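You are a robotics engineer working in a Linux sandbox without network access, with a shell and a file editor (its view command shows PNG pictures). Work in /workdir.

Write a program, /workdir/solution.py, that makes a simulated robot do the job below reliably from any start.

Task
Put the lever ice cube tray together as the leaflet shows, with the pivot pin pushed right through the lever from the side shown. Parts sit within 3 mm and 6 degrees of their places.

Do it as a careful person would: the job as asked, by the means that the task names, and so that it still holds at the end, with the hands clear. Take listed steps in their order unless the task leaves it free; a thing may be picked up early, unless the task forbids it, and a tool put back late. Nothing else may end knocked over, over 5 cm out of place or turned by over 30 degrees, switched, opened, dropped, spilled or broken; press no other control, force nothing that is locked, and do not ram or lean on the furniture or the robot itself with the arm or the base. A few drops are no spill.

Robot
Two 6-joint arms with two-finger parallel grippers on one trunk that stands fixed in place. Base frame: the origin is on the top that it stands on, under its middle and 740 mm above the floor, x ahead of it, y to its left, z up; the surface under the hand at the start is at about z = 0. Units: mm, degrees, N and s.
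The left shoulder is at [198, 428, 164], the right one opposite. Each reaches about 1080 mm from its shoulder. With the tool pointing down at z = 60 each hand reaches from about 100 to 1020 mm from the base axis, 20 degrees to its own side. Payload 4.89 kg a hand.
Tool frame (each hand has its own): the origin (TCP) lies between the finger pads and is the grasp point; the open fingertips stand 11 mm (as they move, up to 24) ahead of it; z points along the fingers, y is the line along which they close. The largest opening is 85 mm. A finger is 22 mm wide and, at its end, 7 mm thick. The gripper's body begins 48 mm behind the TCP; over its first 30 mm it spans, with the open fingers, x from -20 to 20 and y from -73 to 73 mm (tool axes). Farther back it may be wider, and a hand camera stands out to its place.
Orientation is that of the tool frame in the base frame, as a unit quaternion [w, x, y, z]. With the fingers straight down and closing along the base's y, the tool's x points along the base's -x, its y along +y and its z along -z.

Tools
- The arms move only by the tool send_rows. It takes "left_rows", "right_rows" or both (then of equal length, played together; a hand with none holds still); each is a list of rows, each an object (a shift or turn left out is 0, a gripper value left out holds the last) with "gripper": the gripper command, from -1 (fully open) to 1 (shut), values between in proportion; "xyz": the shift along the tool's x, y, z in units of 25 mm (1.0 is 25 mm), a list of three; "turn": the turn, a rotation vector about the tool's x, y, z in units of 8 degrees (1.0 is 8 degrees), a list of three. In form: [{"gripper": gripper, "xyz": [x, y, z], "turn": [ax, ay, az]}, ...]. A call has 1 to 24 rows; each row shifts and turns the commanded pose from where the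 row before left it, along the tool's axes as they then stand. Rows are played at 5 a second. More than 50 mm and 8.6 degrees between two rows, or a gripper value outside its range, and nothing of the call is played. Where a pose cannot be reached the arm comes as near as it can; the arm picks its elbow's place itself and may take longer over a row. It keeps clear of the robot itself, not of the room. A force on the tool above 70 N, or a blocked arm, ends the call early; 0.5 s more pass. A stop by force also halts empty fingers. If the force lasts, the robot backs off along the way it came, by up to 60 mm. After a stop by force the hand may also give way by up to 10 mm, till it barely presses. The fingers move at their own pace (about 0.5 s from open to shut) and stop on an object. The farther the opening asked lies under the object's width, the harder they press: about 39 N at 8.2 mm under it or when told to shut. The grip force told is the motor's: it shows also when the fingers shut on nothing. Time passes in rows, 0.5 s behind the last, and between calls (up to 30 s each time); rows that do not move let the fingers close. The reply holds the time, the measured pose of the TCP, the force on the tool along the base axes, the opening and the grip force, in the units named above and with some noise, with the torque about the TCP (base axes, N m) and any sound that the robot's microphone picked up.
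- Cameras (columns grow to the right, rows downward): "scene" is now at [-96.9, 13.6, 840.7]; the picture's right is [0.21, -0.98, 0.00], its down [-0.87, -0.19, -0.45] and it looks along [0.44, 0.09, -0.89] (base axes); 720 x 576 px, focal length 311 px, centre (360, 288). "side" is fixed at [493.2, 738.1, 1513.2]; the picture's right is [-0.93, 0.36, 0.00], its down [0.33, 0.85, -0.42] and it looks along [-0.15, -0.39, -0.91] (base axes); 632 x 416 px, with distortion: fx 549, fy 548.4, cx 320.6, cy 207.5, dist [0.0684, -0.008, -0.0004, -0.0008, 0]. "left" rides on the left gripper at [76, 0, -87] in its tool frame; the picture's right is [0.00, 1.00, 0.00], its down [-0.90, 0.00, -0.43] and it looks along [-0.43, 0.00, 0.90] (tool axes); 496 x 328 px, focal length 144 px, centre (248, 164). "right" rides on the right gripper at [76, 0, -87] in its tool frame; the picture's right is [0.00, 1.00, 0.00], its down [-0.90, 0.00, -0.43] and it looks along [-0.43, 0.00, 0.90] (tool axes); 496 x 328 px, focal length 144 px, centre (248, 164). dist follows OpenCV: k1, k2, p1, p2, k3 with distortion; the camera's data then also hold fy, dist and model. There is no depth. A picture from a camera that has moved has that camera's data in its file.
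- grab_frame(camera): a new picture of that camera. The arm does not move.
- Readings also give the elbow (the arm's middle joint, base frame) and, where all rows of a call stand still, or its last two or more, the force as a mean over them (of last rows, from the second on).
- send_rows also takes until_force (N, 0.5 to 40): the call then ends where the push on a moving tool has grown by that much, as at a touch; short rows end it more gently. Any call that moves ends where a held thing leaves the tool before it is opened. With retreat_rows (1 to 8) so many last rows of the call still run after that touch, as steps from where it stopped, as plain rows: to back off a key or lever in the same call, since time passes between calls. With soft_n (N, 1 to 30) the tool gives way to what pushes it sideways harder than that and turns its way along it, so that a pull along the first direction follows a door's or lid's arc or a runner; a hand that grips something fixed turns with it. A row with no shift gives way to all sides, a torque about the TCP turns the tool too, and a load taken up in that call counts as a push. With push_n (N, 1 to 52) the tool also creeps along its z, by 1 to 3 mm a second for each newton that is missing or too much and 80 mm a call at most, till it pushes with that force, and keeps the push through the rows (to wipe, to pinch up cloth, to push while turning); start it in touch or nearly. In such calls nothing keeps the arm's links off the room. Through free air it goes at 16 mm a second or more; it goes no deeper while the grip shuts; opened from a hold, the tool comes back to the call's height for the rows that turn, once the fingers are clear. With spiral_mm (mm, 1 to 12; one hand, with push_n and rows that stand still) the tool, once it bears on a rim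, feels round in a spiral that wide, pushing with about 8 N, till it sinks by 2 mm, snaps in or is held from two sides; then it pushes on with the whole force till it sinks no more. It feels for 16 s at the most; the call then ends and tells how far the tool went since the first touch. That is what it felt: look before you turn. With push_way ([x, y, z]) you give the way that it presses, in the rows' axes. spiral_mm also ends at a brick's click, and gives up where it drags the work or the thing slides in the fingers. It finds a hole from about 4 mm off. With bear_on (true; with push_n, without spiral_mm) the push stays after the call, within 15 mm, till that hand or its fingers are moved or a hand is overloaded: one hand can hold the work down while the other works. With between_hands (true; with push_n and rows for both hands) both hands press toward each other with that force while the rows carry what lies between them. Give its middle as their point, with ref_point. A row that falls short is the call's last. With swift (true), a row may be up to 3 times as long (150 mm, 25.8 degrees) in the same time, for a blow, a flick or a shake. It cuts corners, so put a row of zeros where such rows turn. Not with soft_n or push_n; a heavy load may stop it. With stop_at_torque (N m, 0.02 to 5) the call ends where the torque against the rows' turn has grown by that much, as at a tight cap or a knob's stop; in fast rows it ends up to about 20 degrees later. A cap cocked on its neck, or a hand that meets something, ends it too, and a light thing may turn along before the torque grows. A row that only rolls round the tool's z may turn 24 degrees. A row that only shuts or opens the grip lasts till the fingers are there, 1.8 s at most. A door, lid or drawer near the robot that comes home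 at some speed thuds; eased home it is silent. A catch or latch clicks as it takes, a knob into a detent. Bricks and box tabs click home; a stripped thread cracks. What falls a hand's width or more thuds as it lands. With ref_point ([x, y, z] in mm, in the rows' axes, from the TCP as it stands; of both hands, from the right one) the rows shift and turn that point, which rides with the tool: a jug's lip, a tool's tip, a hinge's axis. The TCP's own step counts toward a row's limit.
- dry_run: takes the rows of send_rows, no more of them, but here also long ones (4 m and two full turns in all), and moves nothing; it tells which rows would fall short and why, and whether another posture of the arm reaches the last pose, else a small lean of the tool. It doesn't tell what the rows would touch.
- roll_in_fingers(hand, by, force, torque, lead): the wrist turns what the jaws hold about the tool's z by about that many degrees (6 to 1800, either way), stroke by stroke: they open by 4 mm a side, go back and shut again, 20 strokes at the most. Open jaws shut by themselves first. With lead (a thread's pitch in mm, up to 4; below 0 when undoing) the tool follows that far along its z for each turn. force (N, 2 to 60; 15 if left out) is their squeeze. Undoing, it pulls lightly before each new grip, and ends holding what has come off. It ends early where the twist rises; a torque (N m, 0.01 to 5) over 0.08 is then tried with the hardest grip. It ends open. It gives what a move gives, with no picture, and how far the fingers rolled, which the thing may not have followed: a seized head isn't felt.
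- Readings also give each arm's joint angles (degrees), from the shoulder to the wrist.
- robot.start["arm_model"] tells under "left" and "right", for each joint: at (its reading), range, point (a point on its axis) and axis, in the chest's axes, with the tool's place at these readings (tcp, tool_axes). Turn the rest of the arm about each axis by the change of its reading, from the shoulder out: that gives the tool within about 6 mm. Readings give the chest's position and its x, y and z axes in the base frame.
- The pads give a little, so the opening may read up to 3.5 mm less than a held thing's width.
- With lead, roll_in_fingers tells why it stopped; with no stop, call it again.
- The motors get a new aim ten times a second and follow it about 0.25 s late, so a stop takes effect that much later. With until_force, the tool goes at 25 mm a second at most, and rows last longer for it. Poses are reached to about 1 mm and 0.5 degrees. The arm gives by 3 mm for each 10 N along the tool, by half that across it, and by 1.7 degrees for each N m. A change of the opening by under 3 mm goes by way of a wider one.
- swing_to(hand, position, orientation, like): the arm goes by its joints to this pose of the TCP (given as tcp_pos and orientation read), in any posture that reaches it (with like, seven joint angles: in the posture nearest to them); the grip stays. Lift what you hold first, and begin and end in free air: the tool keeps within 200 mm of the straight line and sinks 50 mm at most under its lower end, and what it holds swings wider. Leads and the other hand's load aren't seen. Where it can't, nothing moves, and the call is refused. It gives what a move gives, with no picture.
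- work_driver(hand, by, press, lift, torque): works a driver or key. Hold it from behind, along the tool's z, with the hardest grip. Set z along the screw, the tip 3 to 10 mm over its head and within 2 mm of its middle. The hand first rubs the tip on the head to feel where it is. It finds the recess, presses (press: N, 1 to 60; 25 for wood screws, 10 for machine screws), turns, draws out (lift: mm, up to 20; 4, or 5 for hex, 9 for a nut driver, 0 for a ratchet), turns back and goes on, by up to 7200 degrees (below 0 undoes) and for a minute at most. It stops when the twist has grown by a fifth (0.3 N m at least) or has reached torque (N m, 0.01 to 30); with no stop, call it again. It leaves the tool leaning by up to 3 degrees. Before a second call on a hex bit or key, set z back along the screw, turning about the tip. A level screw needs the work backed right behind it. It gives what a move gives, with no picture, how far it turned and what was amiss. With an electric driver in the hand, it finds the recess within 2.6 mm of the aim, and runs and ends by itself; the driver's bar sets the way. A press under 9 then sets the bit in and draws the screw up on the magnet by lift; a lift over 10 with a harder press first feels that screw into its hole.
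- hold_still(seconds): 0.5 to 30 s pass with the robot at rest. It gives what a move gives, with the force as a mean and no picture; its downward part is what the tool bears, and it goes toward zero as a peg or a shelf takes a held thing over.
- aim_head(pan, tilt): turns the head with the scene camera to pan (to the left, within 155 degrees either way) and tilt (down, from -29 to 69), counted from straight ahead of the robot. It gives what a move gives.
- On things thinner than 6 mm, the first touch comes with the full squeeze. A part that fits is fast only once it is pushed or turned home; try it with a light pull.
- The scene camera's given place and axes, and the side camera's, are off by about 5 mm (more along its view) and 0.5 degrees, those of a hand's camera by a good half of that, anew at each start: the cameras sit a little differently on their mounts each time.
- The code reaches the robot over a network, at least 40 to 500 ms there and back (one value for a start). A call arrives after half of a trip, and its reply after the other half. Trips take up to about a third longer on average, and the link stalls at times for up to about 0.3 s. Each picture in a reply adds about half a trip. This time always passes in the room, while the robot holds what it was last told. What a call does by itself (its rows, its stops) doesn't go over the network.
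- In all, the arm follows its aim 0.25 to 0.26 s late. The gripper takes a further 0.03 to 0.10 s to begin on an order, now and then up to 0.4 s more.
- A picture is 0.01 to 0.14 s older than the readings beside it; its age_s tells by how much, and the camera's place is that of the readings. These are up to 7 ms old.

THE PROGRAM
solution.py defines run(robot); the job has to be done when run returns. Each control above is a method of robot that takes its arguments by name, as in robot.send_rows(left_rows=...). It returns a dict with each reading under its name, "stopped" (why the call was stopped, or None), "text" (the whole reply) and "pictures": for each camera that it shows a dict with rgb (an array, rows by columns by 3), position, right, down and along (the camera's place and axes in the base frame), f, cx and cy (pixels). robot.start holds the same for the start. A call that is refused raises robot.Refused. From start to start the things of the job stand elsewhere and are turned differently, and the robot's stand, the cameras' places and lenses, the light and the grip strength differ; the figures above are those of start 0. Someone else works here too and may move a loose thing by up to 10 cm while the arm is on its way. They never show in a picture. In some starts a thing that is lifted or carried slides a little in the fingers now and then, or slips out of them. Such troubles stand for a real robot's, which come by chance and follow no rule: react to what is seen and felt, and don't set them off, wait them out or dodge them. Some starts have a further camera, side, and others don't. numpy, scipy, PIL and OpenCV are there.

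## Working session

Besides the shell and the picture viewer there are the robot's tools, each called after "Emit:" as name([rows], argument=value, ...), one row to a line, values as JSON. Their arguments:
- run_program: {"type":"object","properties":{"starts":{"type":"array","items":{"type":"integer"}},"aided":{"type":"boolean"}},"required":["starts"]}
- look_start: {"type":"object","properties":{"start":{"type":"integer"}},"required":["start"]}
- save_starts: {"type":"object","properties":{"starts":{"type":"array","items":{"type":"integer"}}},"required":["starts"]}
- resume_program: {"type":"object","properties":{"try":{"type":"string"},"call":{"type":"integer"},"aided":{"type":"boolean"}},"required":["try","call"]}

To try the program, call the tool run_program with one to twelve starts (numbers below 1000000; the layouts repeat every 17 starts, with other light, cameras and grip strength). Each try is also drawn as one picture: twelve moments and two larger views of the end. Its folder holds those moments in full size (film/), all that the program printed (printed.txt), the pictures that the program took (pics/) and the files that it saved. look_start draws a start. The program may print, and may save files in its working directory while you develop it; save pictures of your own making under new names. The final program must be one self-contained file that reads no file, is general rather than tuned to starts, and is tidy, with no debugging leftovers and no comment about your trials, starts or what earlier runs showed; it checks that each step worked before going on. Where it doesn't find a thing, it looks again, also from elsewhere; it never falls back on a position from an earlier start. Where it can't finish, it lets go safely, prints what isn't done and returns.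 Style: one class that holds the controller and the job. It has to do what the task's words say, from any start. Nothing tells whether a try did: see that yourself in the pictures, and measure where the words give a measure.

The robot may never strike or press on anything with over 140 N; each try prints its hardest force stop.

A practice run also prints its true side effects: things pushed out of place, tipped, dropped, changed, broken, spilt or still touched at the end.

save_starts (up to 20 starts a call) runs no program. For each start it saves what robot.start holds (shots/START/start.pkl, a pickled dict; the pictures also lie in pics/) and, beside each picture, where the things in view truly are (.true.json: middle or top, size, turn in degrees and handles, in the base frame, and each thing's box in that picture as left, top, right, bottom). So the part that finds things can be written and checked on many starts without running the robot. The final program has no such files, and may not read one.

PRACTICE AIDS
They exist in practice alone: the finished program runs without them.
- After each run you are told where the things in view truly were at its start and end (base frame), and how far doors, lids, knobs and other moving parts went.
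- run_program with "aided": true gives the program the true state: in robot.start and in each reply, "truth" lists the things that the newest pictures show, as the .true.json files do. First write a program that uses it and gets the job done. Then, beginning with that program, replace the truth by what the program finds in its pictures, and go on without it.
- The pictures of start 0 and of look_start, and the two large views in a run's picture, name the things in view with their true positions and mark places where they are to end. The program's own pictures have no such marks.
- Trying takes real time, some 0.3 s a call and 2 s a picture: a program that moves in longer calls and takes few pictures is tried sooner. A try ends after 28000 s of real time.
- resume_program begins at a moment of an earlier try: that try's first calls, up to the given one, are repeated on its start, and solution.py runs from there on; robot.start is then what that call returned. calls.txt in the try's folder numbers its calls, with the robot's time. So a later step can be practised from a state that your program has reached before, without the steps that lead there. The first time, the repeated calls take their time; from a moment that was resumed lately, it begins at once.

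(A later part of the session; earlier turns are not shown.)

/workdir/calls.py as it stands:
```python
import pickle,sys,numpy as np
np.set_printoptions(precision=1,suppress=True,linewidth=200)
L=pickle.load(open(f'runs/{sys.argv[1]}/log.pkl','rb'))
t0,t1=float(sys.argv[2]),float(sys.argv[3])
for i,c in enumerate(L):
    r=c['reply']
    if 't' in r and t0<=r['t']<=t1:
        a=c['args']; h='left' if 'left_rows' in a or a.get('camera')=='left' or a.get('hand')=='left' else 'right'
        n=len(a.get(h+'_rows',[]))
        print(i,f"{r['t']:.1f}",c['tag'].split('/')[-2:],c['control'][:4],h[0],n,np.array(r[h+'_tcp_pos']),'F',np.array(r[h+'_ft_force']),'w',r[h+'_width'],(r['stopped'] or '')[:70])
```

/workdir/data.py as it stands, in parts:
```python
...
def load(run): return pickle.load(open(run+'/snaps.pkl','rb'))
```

Emit:
run_program(starts=[112,113,114,115,116,117,119,121,122,125,126,128], aided=true)

```text
start 112: the program ran to its end; ended at 1063 s after 599 calls; force stops 0; side effects: none; picture: runs/030_start112/film.png
truly, at the start (base frame, mm): ice cube pan middle [171.0, 146.0, 19.0], turned -174.0 degrees; slotted spine middle [404.0, -266.0, 36.0], turned -65.0 degrees; divider middle [390.0, 505.0, 29.0], turned -119.0 degrees; divider middle [370.0, 468.0, 29.0], turned -119.0 degrees; divider middle [349.0, 431.0, 29.0], turned -119.0 degrees; divider middle [329.0, 395.0, 29.0], turned -119.0 degrees; divider middle [308.0, 358.0, 29.0], turned -119.0 degrees; divider middle [288.0, 321.0, 29.0], turned -119.0 degrees; link rail middle [240.0, -194.0, 18.0], turned -72.0 degrees; lever middle [120.0, -164.0, 10.0], turned -94.0 degrees; pivot pin middle [391.0, -25.0, 7.0], turned -93.0 degrees; leaflet middle [653.0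, 151.0, 133.0], turned -107.0 degrees; spine stand middle [404.0, -266.0, 8.0], turned -65.0 degrees; rail rest middle [240.0, -194.0, 6.0], turned -72.0 degrees
truly, at the end (base frame, mm): ice cube pan middle [174.0, 146.0, 19.0], turned -173.0 degrees; slotted spine middle [173.0, 147.0, 35.0], turned 7.0 degrees; divider middle [258.0, 156.0, 28.0], turned -173.0 degrees; divider middle [224.0, 152.0, 28.0], turned -173.0 degrees; divider middle [191.0, 148.0, 28.0], turned -173.0 degrees; divider middle [157.0, 144.0, 28.0], turned -173.0 degrees; divider middle [123.0, 140.0, 28.0], turned -173.0 degrees; divider middle [89.0, 136.0, 28.0], turned -173.0 degrees; link rail middle [173.0, 147.0, 42.0], turned 7.0 degrees; lever middle [189.0, 148.0, 57.0], turned 8.0 degrees; pivot pin middle [281.0, 155.0, 58.0], turned 6.0 degrees
['The tray is assembled.\n']

start 113: the program ran to its end; ended at 770 s after 502 calls; force stops 0; side effects: none; picture: runs/030_start113/film.png
truly, at the start (base frame, mm): ice cube pan middle [196.0, -126.0, 19.0], turned -72.0 degrees; slotted spine middle [486.0, -424.0, 36.0], turned -94.0 degrees; divider middle [452.0, 298.0, 29.0], turned -119.0 degrees; divider middle [432.0, 261.0, 29.0], turned -119.0 degrees; divider middle [412.0, 225.0, 29.0], turned -119.0 degrees; divider middle [391.0, 188.0, 29.0], turned -119.0 degrees; divider middle [371.0, 151.0, 29.0], turned -119.0 degrees; divider middle [351.0, 114.0, 29.0], turned -119.0 degrees; link rail middle [384.0, -354.0, 18.0], turned -101.0 degrees; lever middle [260.0, -394.0, 10.0], turned -74.0 degrees; pivot pin middle [457.0, -126.0, 7.0], turned -89.0 degrees; leaflet middle [670.0, -233.0, 133.0], turned -103.0 degrees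; spine stand middle [486.0, -424.0, 8.0], turned -94.0 degrees; divider stand middle [402.0, 206.0, 9.0], turned -119.0 degrees; rail rest middle [384.0, -354.0, 6.0], turned -101.0 degrees
truly, at the end (base frame, mm): ice cube pan middle [191.0, -127.0, 19.0], turned -71.0 degrees; slotted spine middle [190.0, -126.0, 35.0], turned 109.0 degrees; divider middle [163.0, -46.0, 28.0], turned 109.0 degrees; divider middle [174.0, -78.0, 28.0], turned 109.0 degrees; divider middle [185.0, -110.0, 28.0], turned 109.0 degrees; divider middle [196.0, -142.0, 28.0], turned 109.0 degrees; divider middle [207.0, -175.0, 28.0], turned -71.0 degrees; divider middle [218.0, -207.0, 28.0], turned -71.0 degrees; link rail middle [190.0, -126.0, 42.0], turned -71.0 degrees; lever middle [186.0, -111.0, 57.0], turned 111.0 degrees; pivot pin middle [158.0, -23.0, 58.0], turned 109.0 degrees
['The tray is assembled.\n']

start 114: the program ran to its end; ended at 2068 s after 1030 calls; force stops 0; side effects: none; picture: runs/030_start114/film.png
truly, at the start (base frame, mm): ice cube pan middle [224.0, 4.0, 19.0], turned -89.0 degrees; slotted spine middle [398.0, -301.0, 36.0], turned -72.0 degrees; divider middle [241.0, 434.0, 29.0], turned -80.0 degrees; divider middle [248.0, 393.0, 29.0], turned -80.0 degrees; divider middle [255.0, 351.0, 29.0], turned -80.0 degrees; divider middle [262.0, 310.0, 29.0], turned -80.0 degrees; divider middle [269.0, 269.0, 29.0], turned -80.0 degrees; divider middle [276.0, 227.0, 29.0], turned -80.0 degrees; link rail middle [218.0, -297.0, 18.0], turned -112.0 degrees; lever middle [-8.0, -258.0, 10.0], turned -22.0 degrees; pivot pin middle [323.0, -17.0, 7.0], turned -100.0 degrees; leaflet middle [591.0, -6.0, 133.0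], turned -88.0 degrees; spine stand middle [398.0, -301.0, 8.0], turned -72.0 degrees
truly, at the end (base frame, mm): ice cube pan middle [220.0, 3.0, 19.0], turned -90.0 degrees; slotted spine middle [220.0, 2.0, 35.0], turned -90.0 degrees; divider middle [220.0, -82.0, 28.0], turned -91.0 degrees; divider middle [220.0, -48.0, 28.0], turned 90.0 degrees; divider middle [220.0, -14.0, 28.0], turned -90.0 degrees; divider middle [220.0, 20.0, 28.0], turned -90.0 degrees; divider middle [220.0, 54.0, 28.0], turned -90.0 degrees; divider middle [220.0, 88.0, 28.0], turned -90.0 degrees; link rail middle [219.0, 3.0, 42.0], turned -90.0 degrees; lever middle [220.0, -13.0, 57.0], turned -90.0 degrees; pivot pin middle [323.0, -17.0, 7.0], turned -100.0 degrees
["Not done: lever, pivot pin (the lever doesn't go into its place).\n"]

start 115: the program ran to its end; ended at 1992 s after 1152 calls; force stops 0; side effects: none; picture: runs/030_start115/film.png
truly, at the start (base frame, mm): ice cube pan middle [253.0, -10.0, 19.0], turned 60.0 degrees; slotted spine middle [455.0, -297.0, 36.0], turned -89.0 degrees; divider middle [226.0, 437.0, 29.0], turned -65.0 degrees; divider middle [244.0, 399.0, 29.0], turned -65.0 degrees; divider middle [263.0, 361.0, 29.0], turned -65.0 degrees; divider middle [281.0, 323.0, 29.0], turned -65.0 degrees; divider middle [299.0, 285.0, 29.0], turned -65.0 degrees; divider middle [317.0, 247.0, 29.0], turned -65.0 degrees; link rail middle [383.0, -278.0, 18.0], turned -96.0 degrees; lever middle [163.0, -261.0, 10.0], turned -21.0 degrees; pivot pin middle [447.0, -91.0, 7.0], turned -62.0 degrees; leaflet middle [651.0, -7.0, 133.0], turned -104.0 degrees; spine stand middle [455.0, -297.0, 8.0], turned -89.0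 degrees; rail rest middle [383.0, -278.0, 6.0], turned -96.0 degrees
truly, at the end (base frame, mm): ice cube pan middle [251.0, -10.0, 19.0], turned 60.0 degrees; slotted spine middle [251.0, -10.0, 35.0], turned -120.0 degrees; divider middle [208.0, -83.0, 28.0], turned -120.0 degrees; divider middle [225.0, -54.0, 28.0], turned 60.0 degrees; divider middle [242.0, -24.0, 28.0], turned -121.0 degrees; divider middle [260.0, 5.0, 28.0], turned -120.0 degrees; divider middle [277.0, 34.0, 28.0], turned -120.0 degrees; divider middle [294.0, 64.0, 28.0], turned -120.0 degrees; link rail middle [252.0, -9.0, 42.0], turned -120.0 degrees; lever middle [242.0, -24.0, 57.0], turned -120.0 degrees; pivot pin middle [447.0, -91.0, 7.0], turned -62.0 degrees
["Not done: lever, pivot pin (the lever doesn't go into its place).\n"]

start 116: the program ran to its end; ended at 2222 s after 1211 calls; force stops 0; side effects: none; picture: runs/030_start116/film.png
truly, at the start (base frame, mm): ice cube pan middle [251.0, 18.0, 19.0], turned -98.0 degrees; slotted spine middle [332.0, -325.0, 36.0], turned -102.0 degrees; divider middle [266.0, 460.0, 29.0], turned -62.0 degrees; divider middle [285.0, 423.0, 29.0], turned -62.0 degrees; divider middle [304.0, 386.0, 29.0], turned -62.0 degrees; divider middle [324.0, 348.0, 29.0], turned -62.0 degrees; divider middle [343.0, 311.0, 29.0], turned -62.0 degrees; divider middle [363.0, 274.0, 29.0], turned -62.0 degrees; link rail middle [235.0, -284.0, 18.0], turned -96.0 degrees; lever middle [47.0, -212.0, 10.0], turned 32.0 degrees; pivot pin middle [391.0, 19.0, 7.0], turned -102.0 degrees; leaflet middle [587.0, 122.0, 133.0], turned -76.0 degrees; divider stand middle [314.0, 367.0, 9.0], turned -62.0 degrees
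truly, at the end (base frame, mm): ice cube pan middle [251.0, 16.0, 19.0], turned -98.0 degrees; slotted spine middle [250.0, 15.0, 35.0], turned -98.0 degrees; divider middle [243.0, -35.0, 28.0], turned -98.0 degrees; divider middle [248.0, -1.0, 28.0], turned -98.0 degrees; divider middle [253.0, 32.0, 28.0], turned -98.0 degrees; divider middle [238.0, -69.0, 28.0], turned -98.0 degrees; divider middle [258.0, 66.0, 28.0], turned -98.0 degrees; divider middle [263.0, 100.0, 28.0], turned -98.0 degrees; link rail middle [250.0, 16.0, 42.0], turned -98.0 degrees; lever middle [246.0, 0.0, 57.0], turned -98.0 degrees; pivot pin middle [391.0, 19.0, 7.0], turned -102.0 degrees
["Not done: lever, pivot pin (the lever doesn't go into its place).\n"]

start 117: the program ran to its end; ended at 2519 s after 1259 calls; force stops 0; side effects: none; picture: runs/030_start117/film.png
truly, at the start (base frame, mm): ice cube pan middle [195.0, 63.0, 19.0], turned 9.0 degrees; slotted spine middle [384.0, -104.0, 36.0], turned -95.0 degrees; divider middle [365.0, 552.0, 29.0], turned -110.0 degrees; divider middle [351.0, 513.0, 29.0], turned -110.0 degrees; divider middle [336.0, 473.0, 29.0], turned -110.0 degrees; divider middle [322.0, 434.0, 29.0], turned -110.0 degrees; divider middle [308.0, 395.0, 29.0], turned -110.0 degrees; divider middle [293.0, 355.0, 29.0], turned -110.0 degrees; link rail middle [261.0, -131.0, 18.0], turned -73.0 degrees; lever middle [50.0, -151.0, 10.0], turned 37.0 degrees; pivot pin middle [364.0, 171.0, 7.0], turned -65.0 degrees; leaflet middle [574.0, 222.0, 133.0], turned -74.0 degrees; spine stand middle [384.0, -104.0, 8.0], turned -95.0 degrees; rail rest middle [261.0, -131.0, 6.0], turned -73.0 degrees
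truly, at the end (base frame, mm): ice cube pan middle [197.0, 63.0, 19.0], turned 9.0 degrees; slotted spine middle [197.0, 63.0, 35.0], turned 9.0 degrees; divider middle [281.0, 76.0, 28.0], turned -171.0 degrees; divider middle [248.0, 71.0, 28.0], turned -171.0 degrees; divider middle [214.0, 66.0, 28.0], turned -171.0 degrees; divider middle [180.0, 61.0, 28.0], turned -171.0 degrees; divider middle [147.0, 55.0, 28.0], turned -171.0 degrees; divider middle [113.0, 50.0, 28.0], turned 9.0 degrees; link rail middle [197.0, 63.0, 42.0], turned 8.0 degrees; lever middle [213.0, 66.0, 57.0], turned 9.0 degrees; pivot pin middle [364.0, 171.0, 7.0], turned -65.0 degrees
["Not done: lever, pivot pin (the lever doesn't go into its place).\n"]

start 119: the program ran to its end; ended at 276 s after 130 calls; force stops 0; side effects: none; picture: runs/030_start119/film.png
truly, at the start (base frame, mm): ice cube pan middle [280.0, 109.0, 19.0], turned 66.0 degrees; slotted spine middle [504.0, -207.0, 36.0], turned -117.0 degrees; divider middle [311.0, 530.0, 29.0], turned -59.0 degrees; divider middle [332.0, 494.0, 29.0], turned -59.0 degrees; divider middle [354.0, 458.0, 29.0], turned -59.0 degrees; divider middle [375.0, 422.0, 29.0], turned -59.0 degrees; divider middle [397.0, 386.0, 29.0], turned -59.0 degrees; divider middle [418.0, 350.0, 29.0], turned -59.0 degrees; link rail middle [282.0, -216.0, 18.0], turned -97.0 degrees; lever middle [143.0, -196.0, 10.0], turned 136.0 degrees; pivot pin middle [444.0, -24.0, 7.0], turned -107.0 degrees; leaflet middle [603.0, 229.0, 133.0], turned -93.0 degrees; spine stand middle [504.0, -207.0, 8.0], turned -117.0 degrees; rail rest middle [282.0, -216.0, 6.0], turned -97.0 degrees
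truly, at the end (base frame, mm): ice cube pan middle [279.0, 109.0, 19.0], turned 66.0 degrees; slotted spine middle [507.0, -210.0, 36.0], turned -117.0 degrees; divider middle [311.0, 530.0, 29.0], turned -59.0 degrees; divider middle [332.0, 494.0, 29.0], turned -59.0 degrees; divider middle [354.0, 458.0, 29.0], turned -59.0 degrees; divider middle [375.0, 422.0, 29.0], turned -59.0 degrees; divider middle [397.0, 386.0, 29.0], turned -59.0 degrees; divider middle [418.0, 350.0, 29.0], turned -59.0 degrees; link rail middle [282.0, -216.0, 18.0], turned -97.0 degrees; lever middle [143.0, -196.0, 10.0], turned 136.0 degrees; pivot pin middle [444.0, -24.0, 7.0], turned -107.0 degrees; spine stand middle [505.0, -207.0, 8.0], turned -117.0 degrees; rail rest middle [282.0, -216.0, 6.0], turned -97.0 degrees
['Not done: spine, dividers, link rail, lever, pivot pin (the left hand finds no clear way aside).\n']

start 121: the program ran to its end; ended at 531 s after 336 calls; force stops 0; side effects: none; picture: runs/030_start121/film.png
truly, at the start (base frame, mm): ice cube pan middle [218.0, -10.0, 19.0], turned 6.0 degrees; slotted spine middle [442.0, -345.0, 36.0], turned -91.0 degrees; divider middle [283.0, 439.0, 29.0], turned -88.0 degrees; divider middle [284.0, 397.0, 29.0], turned -88.0 degrees; divider middle [285.0, 355.0, 29.0], turned -88.0 degrees; divider middle [287.0, 313.0, 29.0], turned -88.0 degrees; divider middle [288.0, 271.0, 29.0], turned -88.0 degrees; divider middle [289.0, 229.0, 29.0], turned -88.0 degrees; link rail middle [350.0, -306.0, 18.0], turned -97.0 degrees; lever middle [106.0, -209.0, 10.0], turned -149.0 degrees; pivot pin middle [442.0, -25.0, 7.0], turned -73.0 degrees; leaflet middle [652.0, -95.0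, 133.0], turned -75.0 degrees; divider stand middle [286.0, 334.0, 9.0], turned -88.0 degrees; spine stand middle [442.0, -345.0, 8.0], turned -91.0 degrees; rail rest middle [350.0, -306.0, 6.0], turned -97.0 degrees
truly, at the end (base frame, mm): ice cube pan middle [219.0, -11.0, 19.0], turned 6.0 degrees; slotted spine middle [218.0, -11.0, 35.0], turned 6.0 degrees; divider middle [303.0, -2.0, 28.0], turned -174.0 degrees; divider middle [269.0, -5.0, 28.0], turned -174.0 degrees; divider middle [236.0, -9.0, 28.0], turned -174.0 degrees; divider middle [202.0, -13.0, 28.0], turned -174.0 degrees; divider middle [168.0, -16.0, 28.0], turned -174.0 degrees; divider middle [134.0, -20.0, 28.0], turned -174.0 degrees; link rail middle [219.0, -11.0, 42.0], turned 6.0 degrees; lever middle [106.0, -209.0, 10.0], turned -149.0 degrees; pivot pin middle [442.0, -25.0, 7.0], turned -73.0 degrees
['Not done: link rail, lever, pivot pin (the rail is nowhere to be seen).\n']

start 122: the program ran to its end; ended at 810 s after 578 calls; force stops 0; side effects: none; picture: runs/030_start122/film.png
truly, at the start (base frame, mm): ice cube pan middle [375.0, -15.0, 19.0], turned -169.0 degrees; slotted spine middle [468.0, -450.0, 36.0], turned -77.0 degrees; divider middle [360.0, 317.0, 29.0], turned -86.0 degrees; divider middle [363.0, 275.0, 29.0], turned -86.0 degrees; divider middle [366.0, 233.0, 29.0], turned -86.0 degrees; divider middle [369.0, 191.0, 29.0], turned -86.0 degrees; divider middle [372.0, 149.0, 29.0], turned -86.0 degrees; divider middle [375.0, 107.0, 29.0], turned -86.0 degrees; link rail middle [339.0, -429.0, 18.0], turned -114.0 degrees; lever middle [191.0, -496.0, 10.0], turned -101.0 degrees; pivot pin middle [414.0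, -251.0, 7.0], turned -70.0 degrees; leaflet middle [657.0, -48.0, 133.0], turned -99.0 degrees; divider stand middle [367.0, 212.0, 9.0], turned -86.0 degrees; spine stand middle [468.0, -450.0, 8.0], turned -77.0 degrees
truly, at the end (base frame, mm): ice cube pan middle [377.0, -16.0, 19.0], turned -169.0 degrees; slotted spine middle [376.0, -15.0, 35.0], turned 11.0 degrees; divider middle [460.0, 1.0, 28.0], turned -169.0 degrees; divider middle [427.0, -6.0, 28.0], turned -169.0 degrees; divider middle [393.0, -12.0, 28.0], turned -169.0 degrees; divider middle [360.0, -19.0, 28.0], turned -169.0 degrees; divider middle [327.0, -25.0, 28.0], turned -169.0 degrees; divider middle [293.0, -32.0, 28.0], turned -169.0 degrees; link rail middle [376.0, -16.0, 42.0], turned 11.0 degrees; lever middle [392.0, -13.0, 57.0], turned 12.0 degrees; pivot pin middle [483.0, 2.0, 58.0], turned 11.0 degrees
['The tray is assembled.\n']

start 125: the program ran to its end; ended at 679 s after 455 calls; force stops 0; side effects: none; picture: runs/030_start125/film.png
truly, at the start (base frame, mm): ice cube pan middle [275.0, 28.0, 19.0], turned 177.0 degrees; slotted spine middle [378.0, -330.0, 36.0], turned -81.0 degrees; divider middle [252.0, 399.0, 29.0], turned -59.0 degrees; divider middle [273.0, 363.0, 29.0], turned -59.0 degrees; divider middle [295.0, 327.0, 29.0], turned -59.0 degrees; divider middle [316.0, 291.0, 29.0], turned -59.0 degrees; divider middle [338.0, 255.0, 29.0], turned -59.0 degrees; divider middle [359.0, 219.0, 29.0], turned -59.0 degrees; link rail middle [279.0, -217.0, 18.0], turned -88.0 degrees; lever middle [72.0, -253.0, 10.0], turned -161.0 degrees; pivot pin middle [368.0, -77.0, 7.0], turned -54.0 degrees; leaflet middle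 [558.0, -58.0, 133.0], turned -80.0 degrees; divider stand middle [306.0, 309.0, 9.0], turned -59.0 degrees
truly, at the end (base frame, mm): ice cube pan middle [274.0, 28.0, 19.0], turned 176.0 degrees; slotted spine middle [243.0, 8.0, 24.0], turned 3.0 degrees; divider middle [252.0, 399.0, 29.0], turned -59.0 degrees; divider middle [273.0, 363.0, 29.0], turned -59.0 degrees; divider middle [295.0, 327.0, 29.0], turned -59.0 degrees; divider middle [316.0, 291.0, 29.0], turned -59.0 degrees; divider middle [338.0, 255.0, 29.0], turned -59.0 degrees; divider middle [359.0, 219.0, 29.0], turned -59.0 degrees; link rail middle [279.0, -217.0, 18.0], turned -88.0 degrees; lever middle [72.0, -253.0, 10.0], turned -161.0 degrees; pivot pin middle [368.0, -77.0, 7.0], turned -54.0 degrees
["Not done: spine, dividers, link rail, lever, pivot pin (the spine doesn't go into its place).\n"]

start 126: the program ran to its end; ended at 815 s after 572 calls; force stops 0; side effects: none; picture: runs/030_start126/film.png
truly, at the start (base frame, mm): ice cube pan middle [336.0, 40.0, 19.0], turned -13.0 degrees; slotted spine middle [366.0, -237.0, 36.0], turned -119.0 degrees; divider middle [288.0, 421.0, 29.0], turned -118.0 degrees; divider middle [269.0, 383.0, 29.0], turned -118.0 degrees; divider middle [249.0, 346.0, 29.0], turned -118.0 degrees; divider middle [230.0, 309.0, 29.0], turned -118.0 degrees; divider middle [210.0, 272.0, 29.0], turned -118.0 degrees; divider middle [191.0, 235.0, 29.0], turned -118.0 degrees; link rail middle [259.0, -309.0, 18.0], turned -88.0 degrees; lever middle [112.0, -233.0, 10.0], turned 40.0 degrees; pivot pin middle [338.0, -87.0, 7.0], turned -97.0 degrees; leaflet middle [645.0, 59.0, 133.0], turned -76.0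 degrees; divider stand middle [240.0, 328.0, 9.0], turned -118.0 degrees; spine stand middle [366.0, -237.0, 8.0], turned -119.0 degrees
truly, at the end (base frame, mm): ice cube pan middle [337.0, 42.0, 19.0], turned -13.0 degrees; slotted spine middle [337.0, 43.0, 35.0], turned -13.0 degrees; divider middle [420.0, 23.0, 28.0], turned 167.0 degrees; divider middle [387.0, 31.0, 28.0], turned 167.0 degrees; divider middle [354.0, 38.0, 28.0], turned 167.0 degrees; divider middle [321.0, 46.0, 28.0], turned 167.0 degrees; divider middle [287.0, 54.0, 28.0], turned 167.0 degrees; divider middle [255.0, 61.0, 28.0], turned 167.0 degrees; link rail middle [337.0, 43.0, 42.0], turned -13.0 degrees; lever middle [353.0, 40.0, 57.0], turned -13.0 degrees; pivot pin middle [441.0, 14.0, 58.0], turned -13.0 degrees
['The tray is assembled.\n']

start 128: the program ran to its end; ended at 853 s after 572 calls; force stops 0; side effects: none; picture: runs/030_start128/film.png
truly, at the start (base frame, mm): ice cube pan middle [185.0, 119.0, 19.0], turned 71.0 degrees; slotted spine middle [424.0, -206.0, 36.0], turned -98.0 degrees; divider middle [433.0, 450.0, 29.0], turned -113.0 degrees; divider middle [417.0, 411.0, 29.0], turned -113.0 degrees; divider middle [400.0, 372.0, 29.0], turned -113.0 degrees; divider middle [384.0, 334.0, 29.0], turned -113.0 degrees; divider middle [367.0, 295.0, 29.0], turned -113.0 degrees; divider middle [350.0, 257.0, 29.0], turned -113.0 degrees; link rail middle [339.0, -102.0, 18.0], turned -82.0 degrees; lever middle [164.0, -235.0, 10.0], turned -104.0 degrees; pivot pin middle [384.0, 84.0, 7.0], turned -83.0 degrees; divider stand middle [392.0, 353.0, 9.0], turned -113.0 degrees; leaflet middle [648.0, 89.0, 133.0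], turned -83.0 degrees; rail rest middle [339.0, -102.0, 6.0], turned -82.0 degrees; spine stand middle [424.0, -206.0, 8.0], turned -98.0 degrees
truly, at the end (base frame, mm): ice cube pan middle [185.0, 120.0, 19.0], turned 71.0 degrees; slotted spine middle [184.0, 120.0, 35.0], turned 71.0 degrees; divider middle [213.0, 200.0, 28.0], turned -109.0 degrees; divider middle [202.0, 168.0, 28.0], turned -109.0 degrees; divider middle [191.0, 136.0, 28.0], turned -109.0 degrees; divider middle [179.0, 104.0, 28.0], turned -109.0 degrees; divider middle [168.0, 72.0, 28.0], turned -109.0 degrees; divider middle [157.0, 39.0, 28.0], turned -109.0 degrees; link rail middle [184.0, 120.0, 42.0], turned -109.0 degrees; lever middle [190.0, 135.0, 57.0], turned 72.0 degrees; pivot pin middle [223.0, 220.0, 58.0], turned 71.0 degrees
['The tray is assembled.\n']
```

```bash
cd /workdir; for s in 112 113 114 115 116 117 119 121 122 125 126 128; do echo "$s $(grep -m1 DOUBTS runs/030_start$s/log.txt | cut -c13-) $(grep -h '^The tray\|^Not done' runs/030_start$s/log.txt | cut -c1-20)"; done; echo; sed -n '/DOUBTS/,$p' runs/030_start119/log.txt | tail -45 | cut -c1-170
```

```text
112  {'spine': [], 'divider': [], 'rail': ['lost'], 'lever': ['off', 'off', 'off']} The tray is assemble
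113  {'spine': [], 'divider': ['ok', 'ok', 'ok', 'off', 'off'], 'rail': [], 'lever': ['off', 'off', 'off']} The tray is assemble
114  {'spine': [], 'divider': [], 'rail': ['off', 'off'], 'lever': ['lost']} Not done: lever, piv
115  {'spine': [], 'divider': [], 'rail': [], 'lever': ['lost']} Not done: lever, piv
116  {'spine': [], 'divider': ['ok', 'ok', 'off', 'off'], 'rail': [], 'lever': ['lost']} Not done: lever, piv
117  {'spine': [], 'divider': [], 'rail': ['lost'], 'lever': ['lost']} Not done: lever, piv
119  {'spine': ['off', 'off'], 'divider': [], 'rail': ['lost'], 'lever': ['off', 'off', 'off']} Not done: spine, div
121  {'spine': [], 'divider': [], 'rail': ['lost'], 'lever': ['off', 'off', 'off']} Not done: link rail,
122  {'spine': [], 'divider': ['ok', 'off', 'off'], 'rail': ['lost'], 'lever': ['off', 'off', 'off']} The tray is assemble
125  {'spine': [], 'divider': [], 'rail': ['lost'], 'lever': ['off', 'off', 'off']} Not done: spine, div
126  {'spine': [], 'divider': ['ok', 'ok', 'ok', 'ok', 'off', 'off'], 'rail': ['off', 'off'], 'lever': ['off', 'off', 'off']} The tray is assemble
128  {'spine': [], 'divider': [], 'rail': ['lost'], 'lever': ['off', 'off', 'off']} The tray is assemble

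  37   search spine stand 0.80 err [ 0.1 -1.6  0. ] -0.1 tilt 0
  37   search divider stand 0.60 
  37   search rail 0.51 err [0.2 1.2 0. ] -1.5 tilt 0
  37   search lever 0.62 err [-1.3 -2.7  0. ] -0.7 tilt 0
  37   search pin 0.69 err [1.6 1.4 0. ] 10.5 tilt 90
  37  seek ['leaflet', 'pan', 'spine stand', 'divider stand', 'rail', 'lever', 'pin']
  43     align pan 0.73 err [-0.6  0.8  0. ] 0.4 tilt 0 #4
  65    fit cal 0.90 5 err [-0.4  0.2  0. ] 0.4 tilt 0
  75    align spine 0.88 err [ 0.1 -0.1  0.3] 0.1 tilt 0 #10
  86   pick right spine True grip [ 7.4  0.  28. ] x [-1.  0. -0.] w 2.5
  91     align pan 0.94 err [-0.1  0.4  0. ] 0.4 tilt 0 #11
 104  lower_in spine True off [ 0.  -0.4 -0.3] F [0.6 0.2 0.4] w 2.5
 114   touch_down -0.0
 124   touch_down -0.0
 124   TESTDOUBT spine off
 124  seated spine False
 148     align pan 0.60 err [-1.1 -1.6  0. ] -0.1 tilt 0 #12
 170    fit cal 0.88 5 err [-0.4  0.4  0. ] 0.3 tilt 0
 181   pick left spine True grip [ 7.9 -0.  27.3] x [ 1. -0. -0.] w 2.5
 183     align pan 0.89 err [0.6 0.1 0. ] 0.5 tilt 0 #18
 192  lower_in spine True off [ 0.5 -1.   0.4] F [ 1.1  1.2 -1.8] w 2.5
 202   touch_down -0.0
 211   touch_down 0.3
 211   TESTDOUBT spine off
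 211  seated spine False
 232   pick left spine True grip [ 7.  -0.  27.2] x [ 1. -0. -0.] w 2.6
 237  carry_back spine True
 239   carry_back spine True
 246  put_back spine None
 246     go FAIL left [260. 790. 320.] 60
 246     go FAIL left [260. 790. 320.] 150
 246     go FAIL left [260. 790. 320.] -30
 246     go FAIL left [260. 790. 320.] 60
 246     go FAIL left [260. 790. 320.] 150
 246     go FAIL left [260. 790. 320.] -30
Not done: spine, dividers, link rail, lever, pivot pin (the left hand finds no clear way aside).
 246   go FAIL left [260. 790. 320.] 60
 246   go FAIL left [260. 790. 320.] 150
 246   go FAIL left [260. 790. 320.] -30
 246   go FAIL left [260. 790. 320.] 60
 246   go FAIL left [260. 790. 320.] 150
 246   go FAIL left [260. 790. 320.] -30
the left hand finds no clear way aside
 246  END [('spine', [201.3, 336.5, 17.0], -3, 7), ('rail', [296.7, 132.6, -1.0], 17, 0), ('lever', [333.9, -2.8, -9.0], 70, 0), ('pin', [56.0, 204.4, -12.0], 7, 90)]
 246  cpu 128.351413761
```

```bash
cd /workdir; sed -n '/pick .* spine/,$p' runs/030_start125/log.txt | grep -v "align pan" | head -75 | cut -c1-170
```

```text
  70   pick right spine True grip [ 6.9  0.  27.5] x [ 1. -0. -0.] w 2.5
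  75      INHAND spine [ -0.   -0.4 -21.3] tilt 1
  84      INHAND spine [  0.5   0.6 -20.5] tilt 0
  86   approach True [-1.5  0. ]
  94      INHAND spine [  0.5  -0.4 -20.6] tilt 0
  96   approach True [1.5 0. ]
 104       STOP lower_in/approach/locate/inspect/go stopped in row 4 (right hand): the held thing left the tool; the commanded pose is now the measured one None
 106      go FAIL right [247.2  30.1 157.7] 176
 106    locate pan None
 106   approach False [0.  1.2]
 106  lower_in spine False off [ -34.4    0.6 -147.1] F [ 0.5 -0.  -0.6] w 0.0
 109    align spine 0.17 err [ 117.6 -345.8    2.3] 96.0 tilt 91 #14
 109   locate spine False
 112     search fallen spine 0.39 
 112      go FAIL right [ 494.3 -193.7  124.3] 99
 112      go FAIL right [ 534.4 -264.6  124.3] 9
 121      go FAIL right [ 586.9 -263.3  124.4] -180
 121      go FAIL right [ 615.5 -339.5  124.4] -90
 121      go FAIL right [ 614.3 -186.7  124.4] 90
 121      go FAIL right [ 642.9 -262.8  124.4] 0
 121      go FAIL right [ 586.9 -263.3  174.4] -180
 121      go FAIL right [ 615.5 -339.5  174.4] -90
 121      go FAIL right [ 614.3 -186.7  174.4] 90
 121      go FAIL right [ 642.9 -262.8  174.4] 0
 121      go FAIL right [ 644.6 -247.   174.4] -180
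 121      go FAIL right [ 673.2 -323.1  174.4] -90
 121      go FAIL right [ 672.  -170.3  174.4] 90
 121      go FAIL right [ 700.6 -246.5  174.4] 0
 121      go FAIL right [ 586.9 -263.3  244.4] -180
 125     search fallen spine 0.42 
 125     go FAIL right [ 675.6 -338.6  243.3] -89
 128     fit_outline 0.28 #19
 128    locate_fallen spine False [ 362.6 -331.8   10. ] x [ 1.6 -9.9  0. ] z [9.9 1.6 0. ] [([243.0, 8.0, 24.0], 3.0, 91)]
 128   locate spine False
 157    search fallen spine 0.49 
 157   seek ['fallen spine']
 157      go FAIL right [ 426.7 -221.2  124.4] -170
 157      go FAIL right [ 497.  -180.3  124.4] 100
 157      go FAIL right [ 506.8 -235.5  124.4] -80
 157      go FAIL right [ 577.2 -194.6  124.4] 10
 157      go FAIL right [ 426.7 -221.2  174.4] -170
 161      go FAIL right [ 599.8 -192.7  124.4] 90
 161      go FAIL right [ 571.2 -268.9  124.4] 180
 161      go FAIL right [ 627.2 -269.3  124.4] -0
 161      go FAIL right [ 598.6 -345.5  124.4] -90
 161      go FAIL right [ 599.8 -192.7  174.4] 90
 161      go FAIL right [ 571.2 -268.9  174.4] 180
 161      go FAIL right [ 627.2 -269.3  174.4] -0
 161      go FAIL right [ 598.6 -345.5  174.4] -90
 161      go FAIL right [ 657.6 -176.5  174.4] 90
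 161      go FAIL right [ 629.  -252.7  174.4] 180
 161      go FAIL right [ 685.  -253.1  174.4] -0
 161      go FAIL right [ 656.4 -329.3  174.4] -90
 161      go FAIL right [ 599.8 -192.7  244.4] 90
 161      go FAIL right [ 571.2 -268.9  244.4] 180
 161      go FAIL right [ 627.2 -269.3  244.4] -0
 169     search fallen spine 0.40 
 169      go FAIL right [ 649.9 -317.   124.3] -81
 169      go FAIL right [ 610.5 -245.9  124.3] -171
 169      go FAIL right [ 665.8 -237.2  124.3] 9
 169      go FAIL right [ 626.3 -166.1  124.3] 99
 169      go FAIL right [ 649.9 -317.   174.3] -81
 169      go FAIL right [ 610.5 -245.9  174.3] -171
 169      go FAIL right [ 665.8 -237.2  174.3] 9
 169      go FAIL right [ 626.3 -166.1  174.3] 99
 169      go FAIL right [ 707.3 -299.3  174.3] -81
 169      go FAIL right [ 667.8 -228.2  174.3] -171
 169      go FAIL right [ 723.1 -219.5  174.3] 9
 169      go FAIL right [ 683.6 -148.4  174.3] 99
 170     go FAIL right [ 709.4 -308.2  244.4] -81
 174     fit_outline 0.33 #28
 174    locate_fallen spine False [ 517.7 -205.1   10. ] x [-1.7  9.8  0. ] z [-9.8 -1.7  0. ] [([243.0, 8.0, 24.0], 3.0, 91)]
 174   locate spine False
 204    search spine stand 0.91 err [-1.3 -0.2  0. ] 0.4 tilt 0
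 204   seek ['spine stand']
```

```bash
cd /workdir; python3 - <<'E'
import pickle,cv2,numpy as np
S=pickle.load(open('runs/030_start125/snaps.pkl','rb'))
ims=[]
for i in (4,5,6,7,8,11,12,13,14):
    s=S[i]; im=s['pic']['rgb'][...,::-1]
    im=cv2.resize(im[0:240,128:368],None,fx=2.6,fy=2.6,interpolation=cv2.INTER_CUBIC).copy()
    cv2.putText(im,f"{i} {s['tag'][-30:]}",(4,14),0,.5,(0,255,255)); ims.append(im)
cv2.imwrite('v/a.png',np.vstack([np.hstack(ims[i:i+3]) for i in (0,3,6)]))
E
python3 calls.py 030_start125 66 107; python3 calls.py 030_start119 225 250
```

```text
30 67.5 ['take', 'pick'] send r 15 [ 379.1 -336.2   32.8] F [1.1 0.5 0. ] w 26.5 
31 68.5 ['take', 'pick'] send r 1 [ 379.1 -336.2   32.8] F [ 0.   0.6 -0.3] w 2.5 
32 70.1 ['take', 'pick'] send r 5 [ 379.1 -336.5   73.5] F [-0.1  0.2  0.3] w 2.5 
33 74.6 ['inspect', 'go'] send r 19 [248.1  29.9 157.8] F [ 0.3  1.  -0.4] w 2.5 
35 76.5 ['approach', 'go'] send r 4 [282.1  28.4  86.1] F [-0.3  0.7 -0.9] w 2.5 
36 77.4 ['lower_in'] send r 2 [281.9  27.7  85.4] F [ 0.7 -0.5 -1.5] w 2.5 
37 78.6 ['lower_in', 'settle'] send r 3 [281.9  27.7  85.4] F [-0.6 -0.8 -0.7] w 2.5 
38 81.3 ['lower_in'] send r 15 [282.5  28.3  52.3] F [ 1.2 -0.2  0.9] w 2.5 stopped in row 11 (right hand): the force on the tool changed by as mu
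39 82.9 ['lower_in'] send r 5 [282.4  27.9  85.7] F [ 0. -1. -1.] w 2.5 
40 84.4 ['inspect', 'go'] send r 4 [248.4  29.1 158. ] F [ 0.4  0.5 -0.2] w 2.5 
42 86.2 ['approach', 'go'] send r 4 [280.1  28.8  84. ] F [-0.6  0.1  0.2] w 2.5 
43 87.2 ['lower_in'] send r 2 [280.2  27.2  85.4] F [-1.2  0.6 -0.9] w 2.5 
44 88.4 ['lower_in', 'settle'] send r 3 [280.3  27.9  85.6] F [-0.7 -0.3 -0.7] w 2.5 
45 91.1 ['lower_in'] send r 15 [280.5  28.1  52.2] F [-0.5 -0.1 -0.3] w 2.5 stopped in row 11 (right hand): the force on the tool changed by as mu
46 92.7 ['lower_in'] send r 5 [280.3  27.6  85.6] F [-0.4  0.1  0.2] w 2.5 
47 94.2 ['inspect', 'go'] send r 4 [248.5  30.  158.1] F [ 0.7  0.2 -0.4] w 2.5 
49 96.0 ['approach', 'go'] send r 4 [282.6  28.1  85.6] F [-0.6 -0.5 -0.4] w 2.5 
50 97.0 ['lower_in'] send r 2 [282.4  27.2  85.1] F [-0.5 -0.1 -0.7] w 2.5 
51 98.2 ['lower_in', 'settle'] send r 3 [281.5  27.8  84.9] F [-0.1 -0.2 -0.8] w 2.5 
52 100.9 ['lower_in'] send r 15 [281.7  28.   52.2] F [-0.2 -0.2  0.5] w 2.5 stopped in row 10 (right hand): the force on the tool changed by as mu
53 102.5 ['lower_in'] send r 5 [281.3  27.6  85.2] F [ 0.6 -0.1 -2. ] w 2.5 
54 104.3 ['inspect', 'go'] send r 4 [246.6  30.3 158.2] F [0.3 1.4 0.4] w 0.0 stopped in row 4 (right hand): the held thing left the tool; the comma
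55 105.5 ['inspect', 'go'] send r 3 [246.1  29.6 178.6] F [0.5 0.  0.6] w 0.0 
88 225.2 ['take', 'settle'] send l 3 [278.4 102.1 106.4] F [-0.4  0.   0.7] w 26.9 
89 228.9 ['take', 'pick'] send l 15 [276.8 102.3  31.2] F [ 1.  -0.6  0.2] w 26.9 
90 230.0 ['take', 'pick'] send l 1 [276.8 102.4  31.3] F [ 0.  -0.5 -0.6] w 2.6 
91 231.7 ['take', 'pick'] send l 5 [276.6 102.4  71.6] F [-0.5  0.4 -1.9] w 2.6 
92 237.4 ['carry_back', 'go'] send l 17 [ 501.4 -212.8   71.5] F [-0.1  0.8 -1.6] w 2.6 
93 238.8 ['carry_back', 'go'] send l 2 [ 500.7 -213.9   72.4] F [ 0.4 -0.5 -1. ] w 2.6 
94 240.2 ['put_back', 'settle'] send l 3 [ 500.4 -212.8   72.1] F [ 0.2 -0.8  0.4] w 2.6 
95 242.7 ['put_back'] send l 11 [ 500.5 -213.1   43.3] F [-0.2  0.4  1.5] w 2.6 stopped in row 9 (left hand): the force on the tool changed by as much
96 243.8 ['put_back', 'release'] send l 1 [ 500.5 -213.1   43.2] F [-0.3  0.3  0.2] w 10.7 
97 245.8 ['put_back', 'release'] send l 6 [ 500.  -213.7  105.9] F [ 0.5 -0.6  0.8] w 10.7 
```

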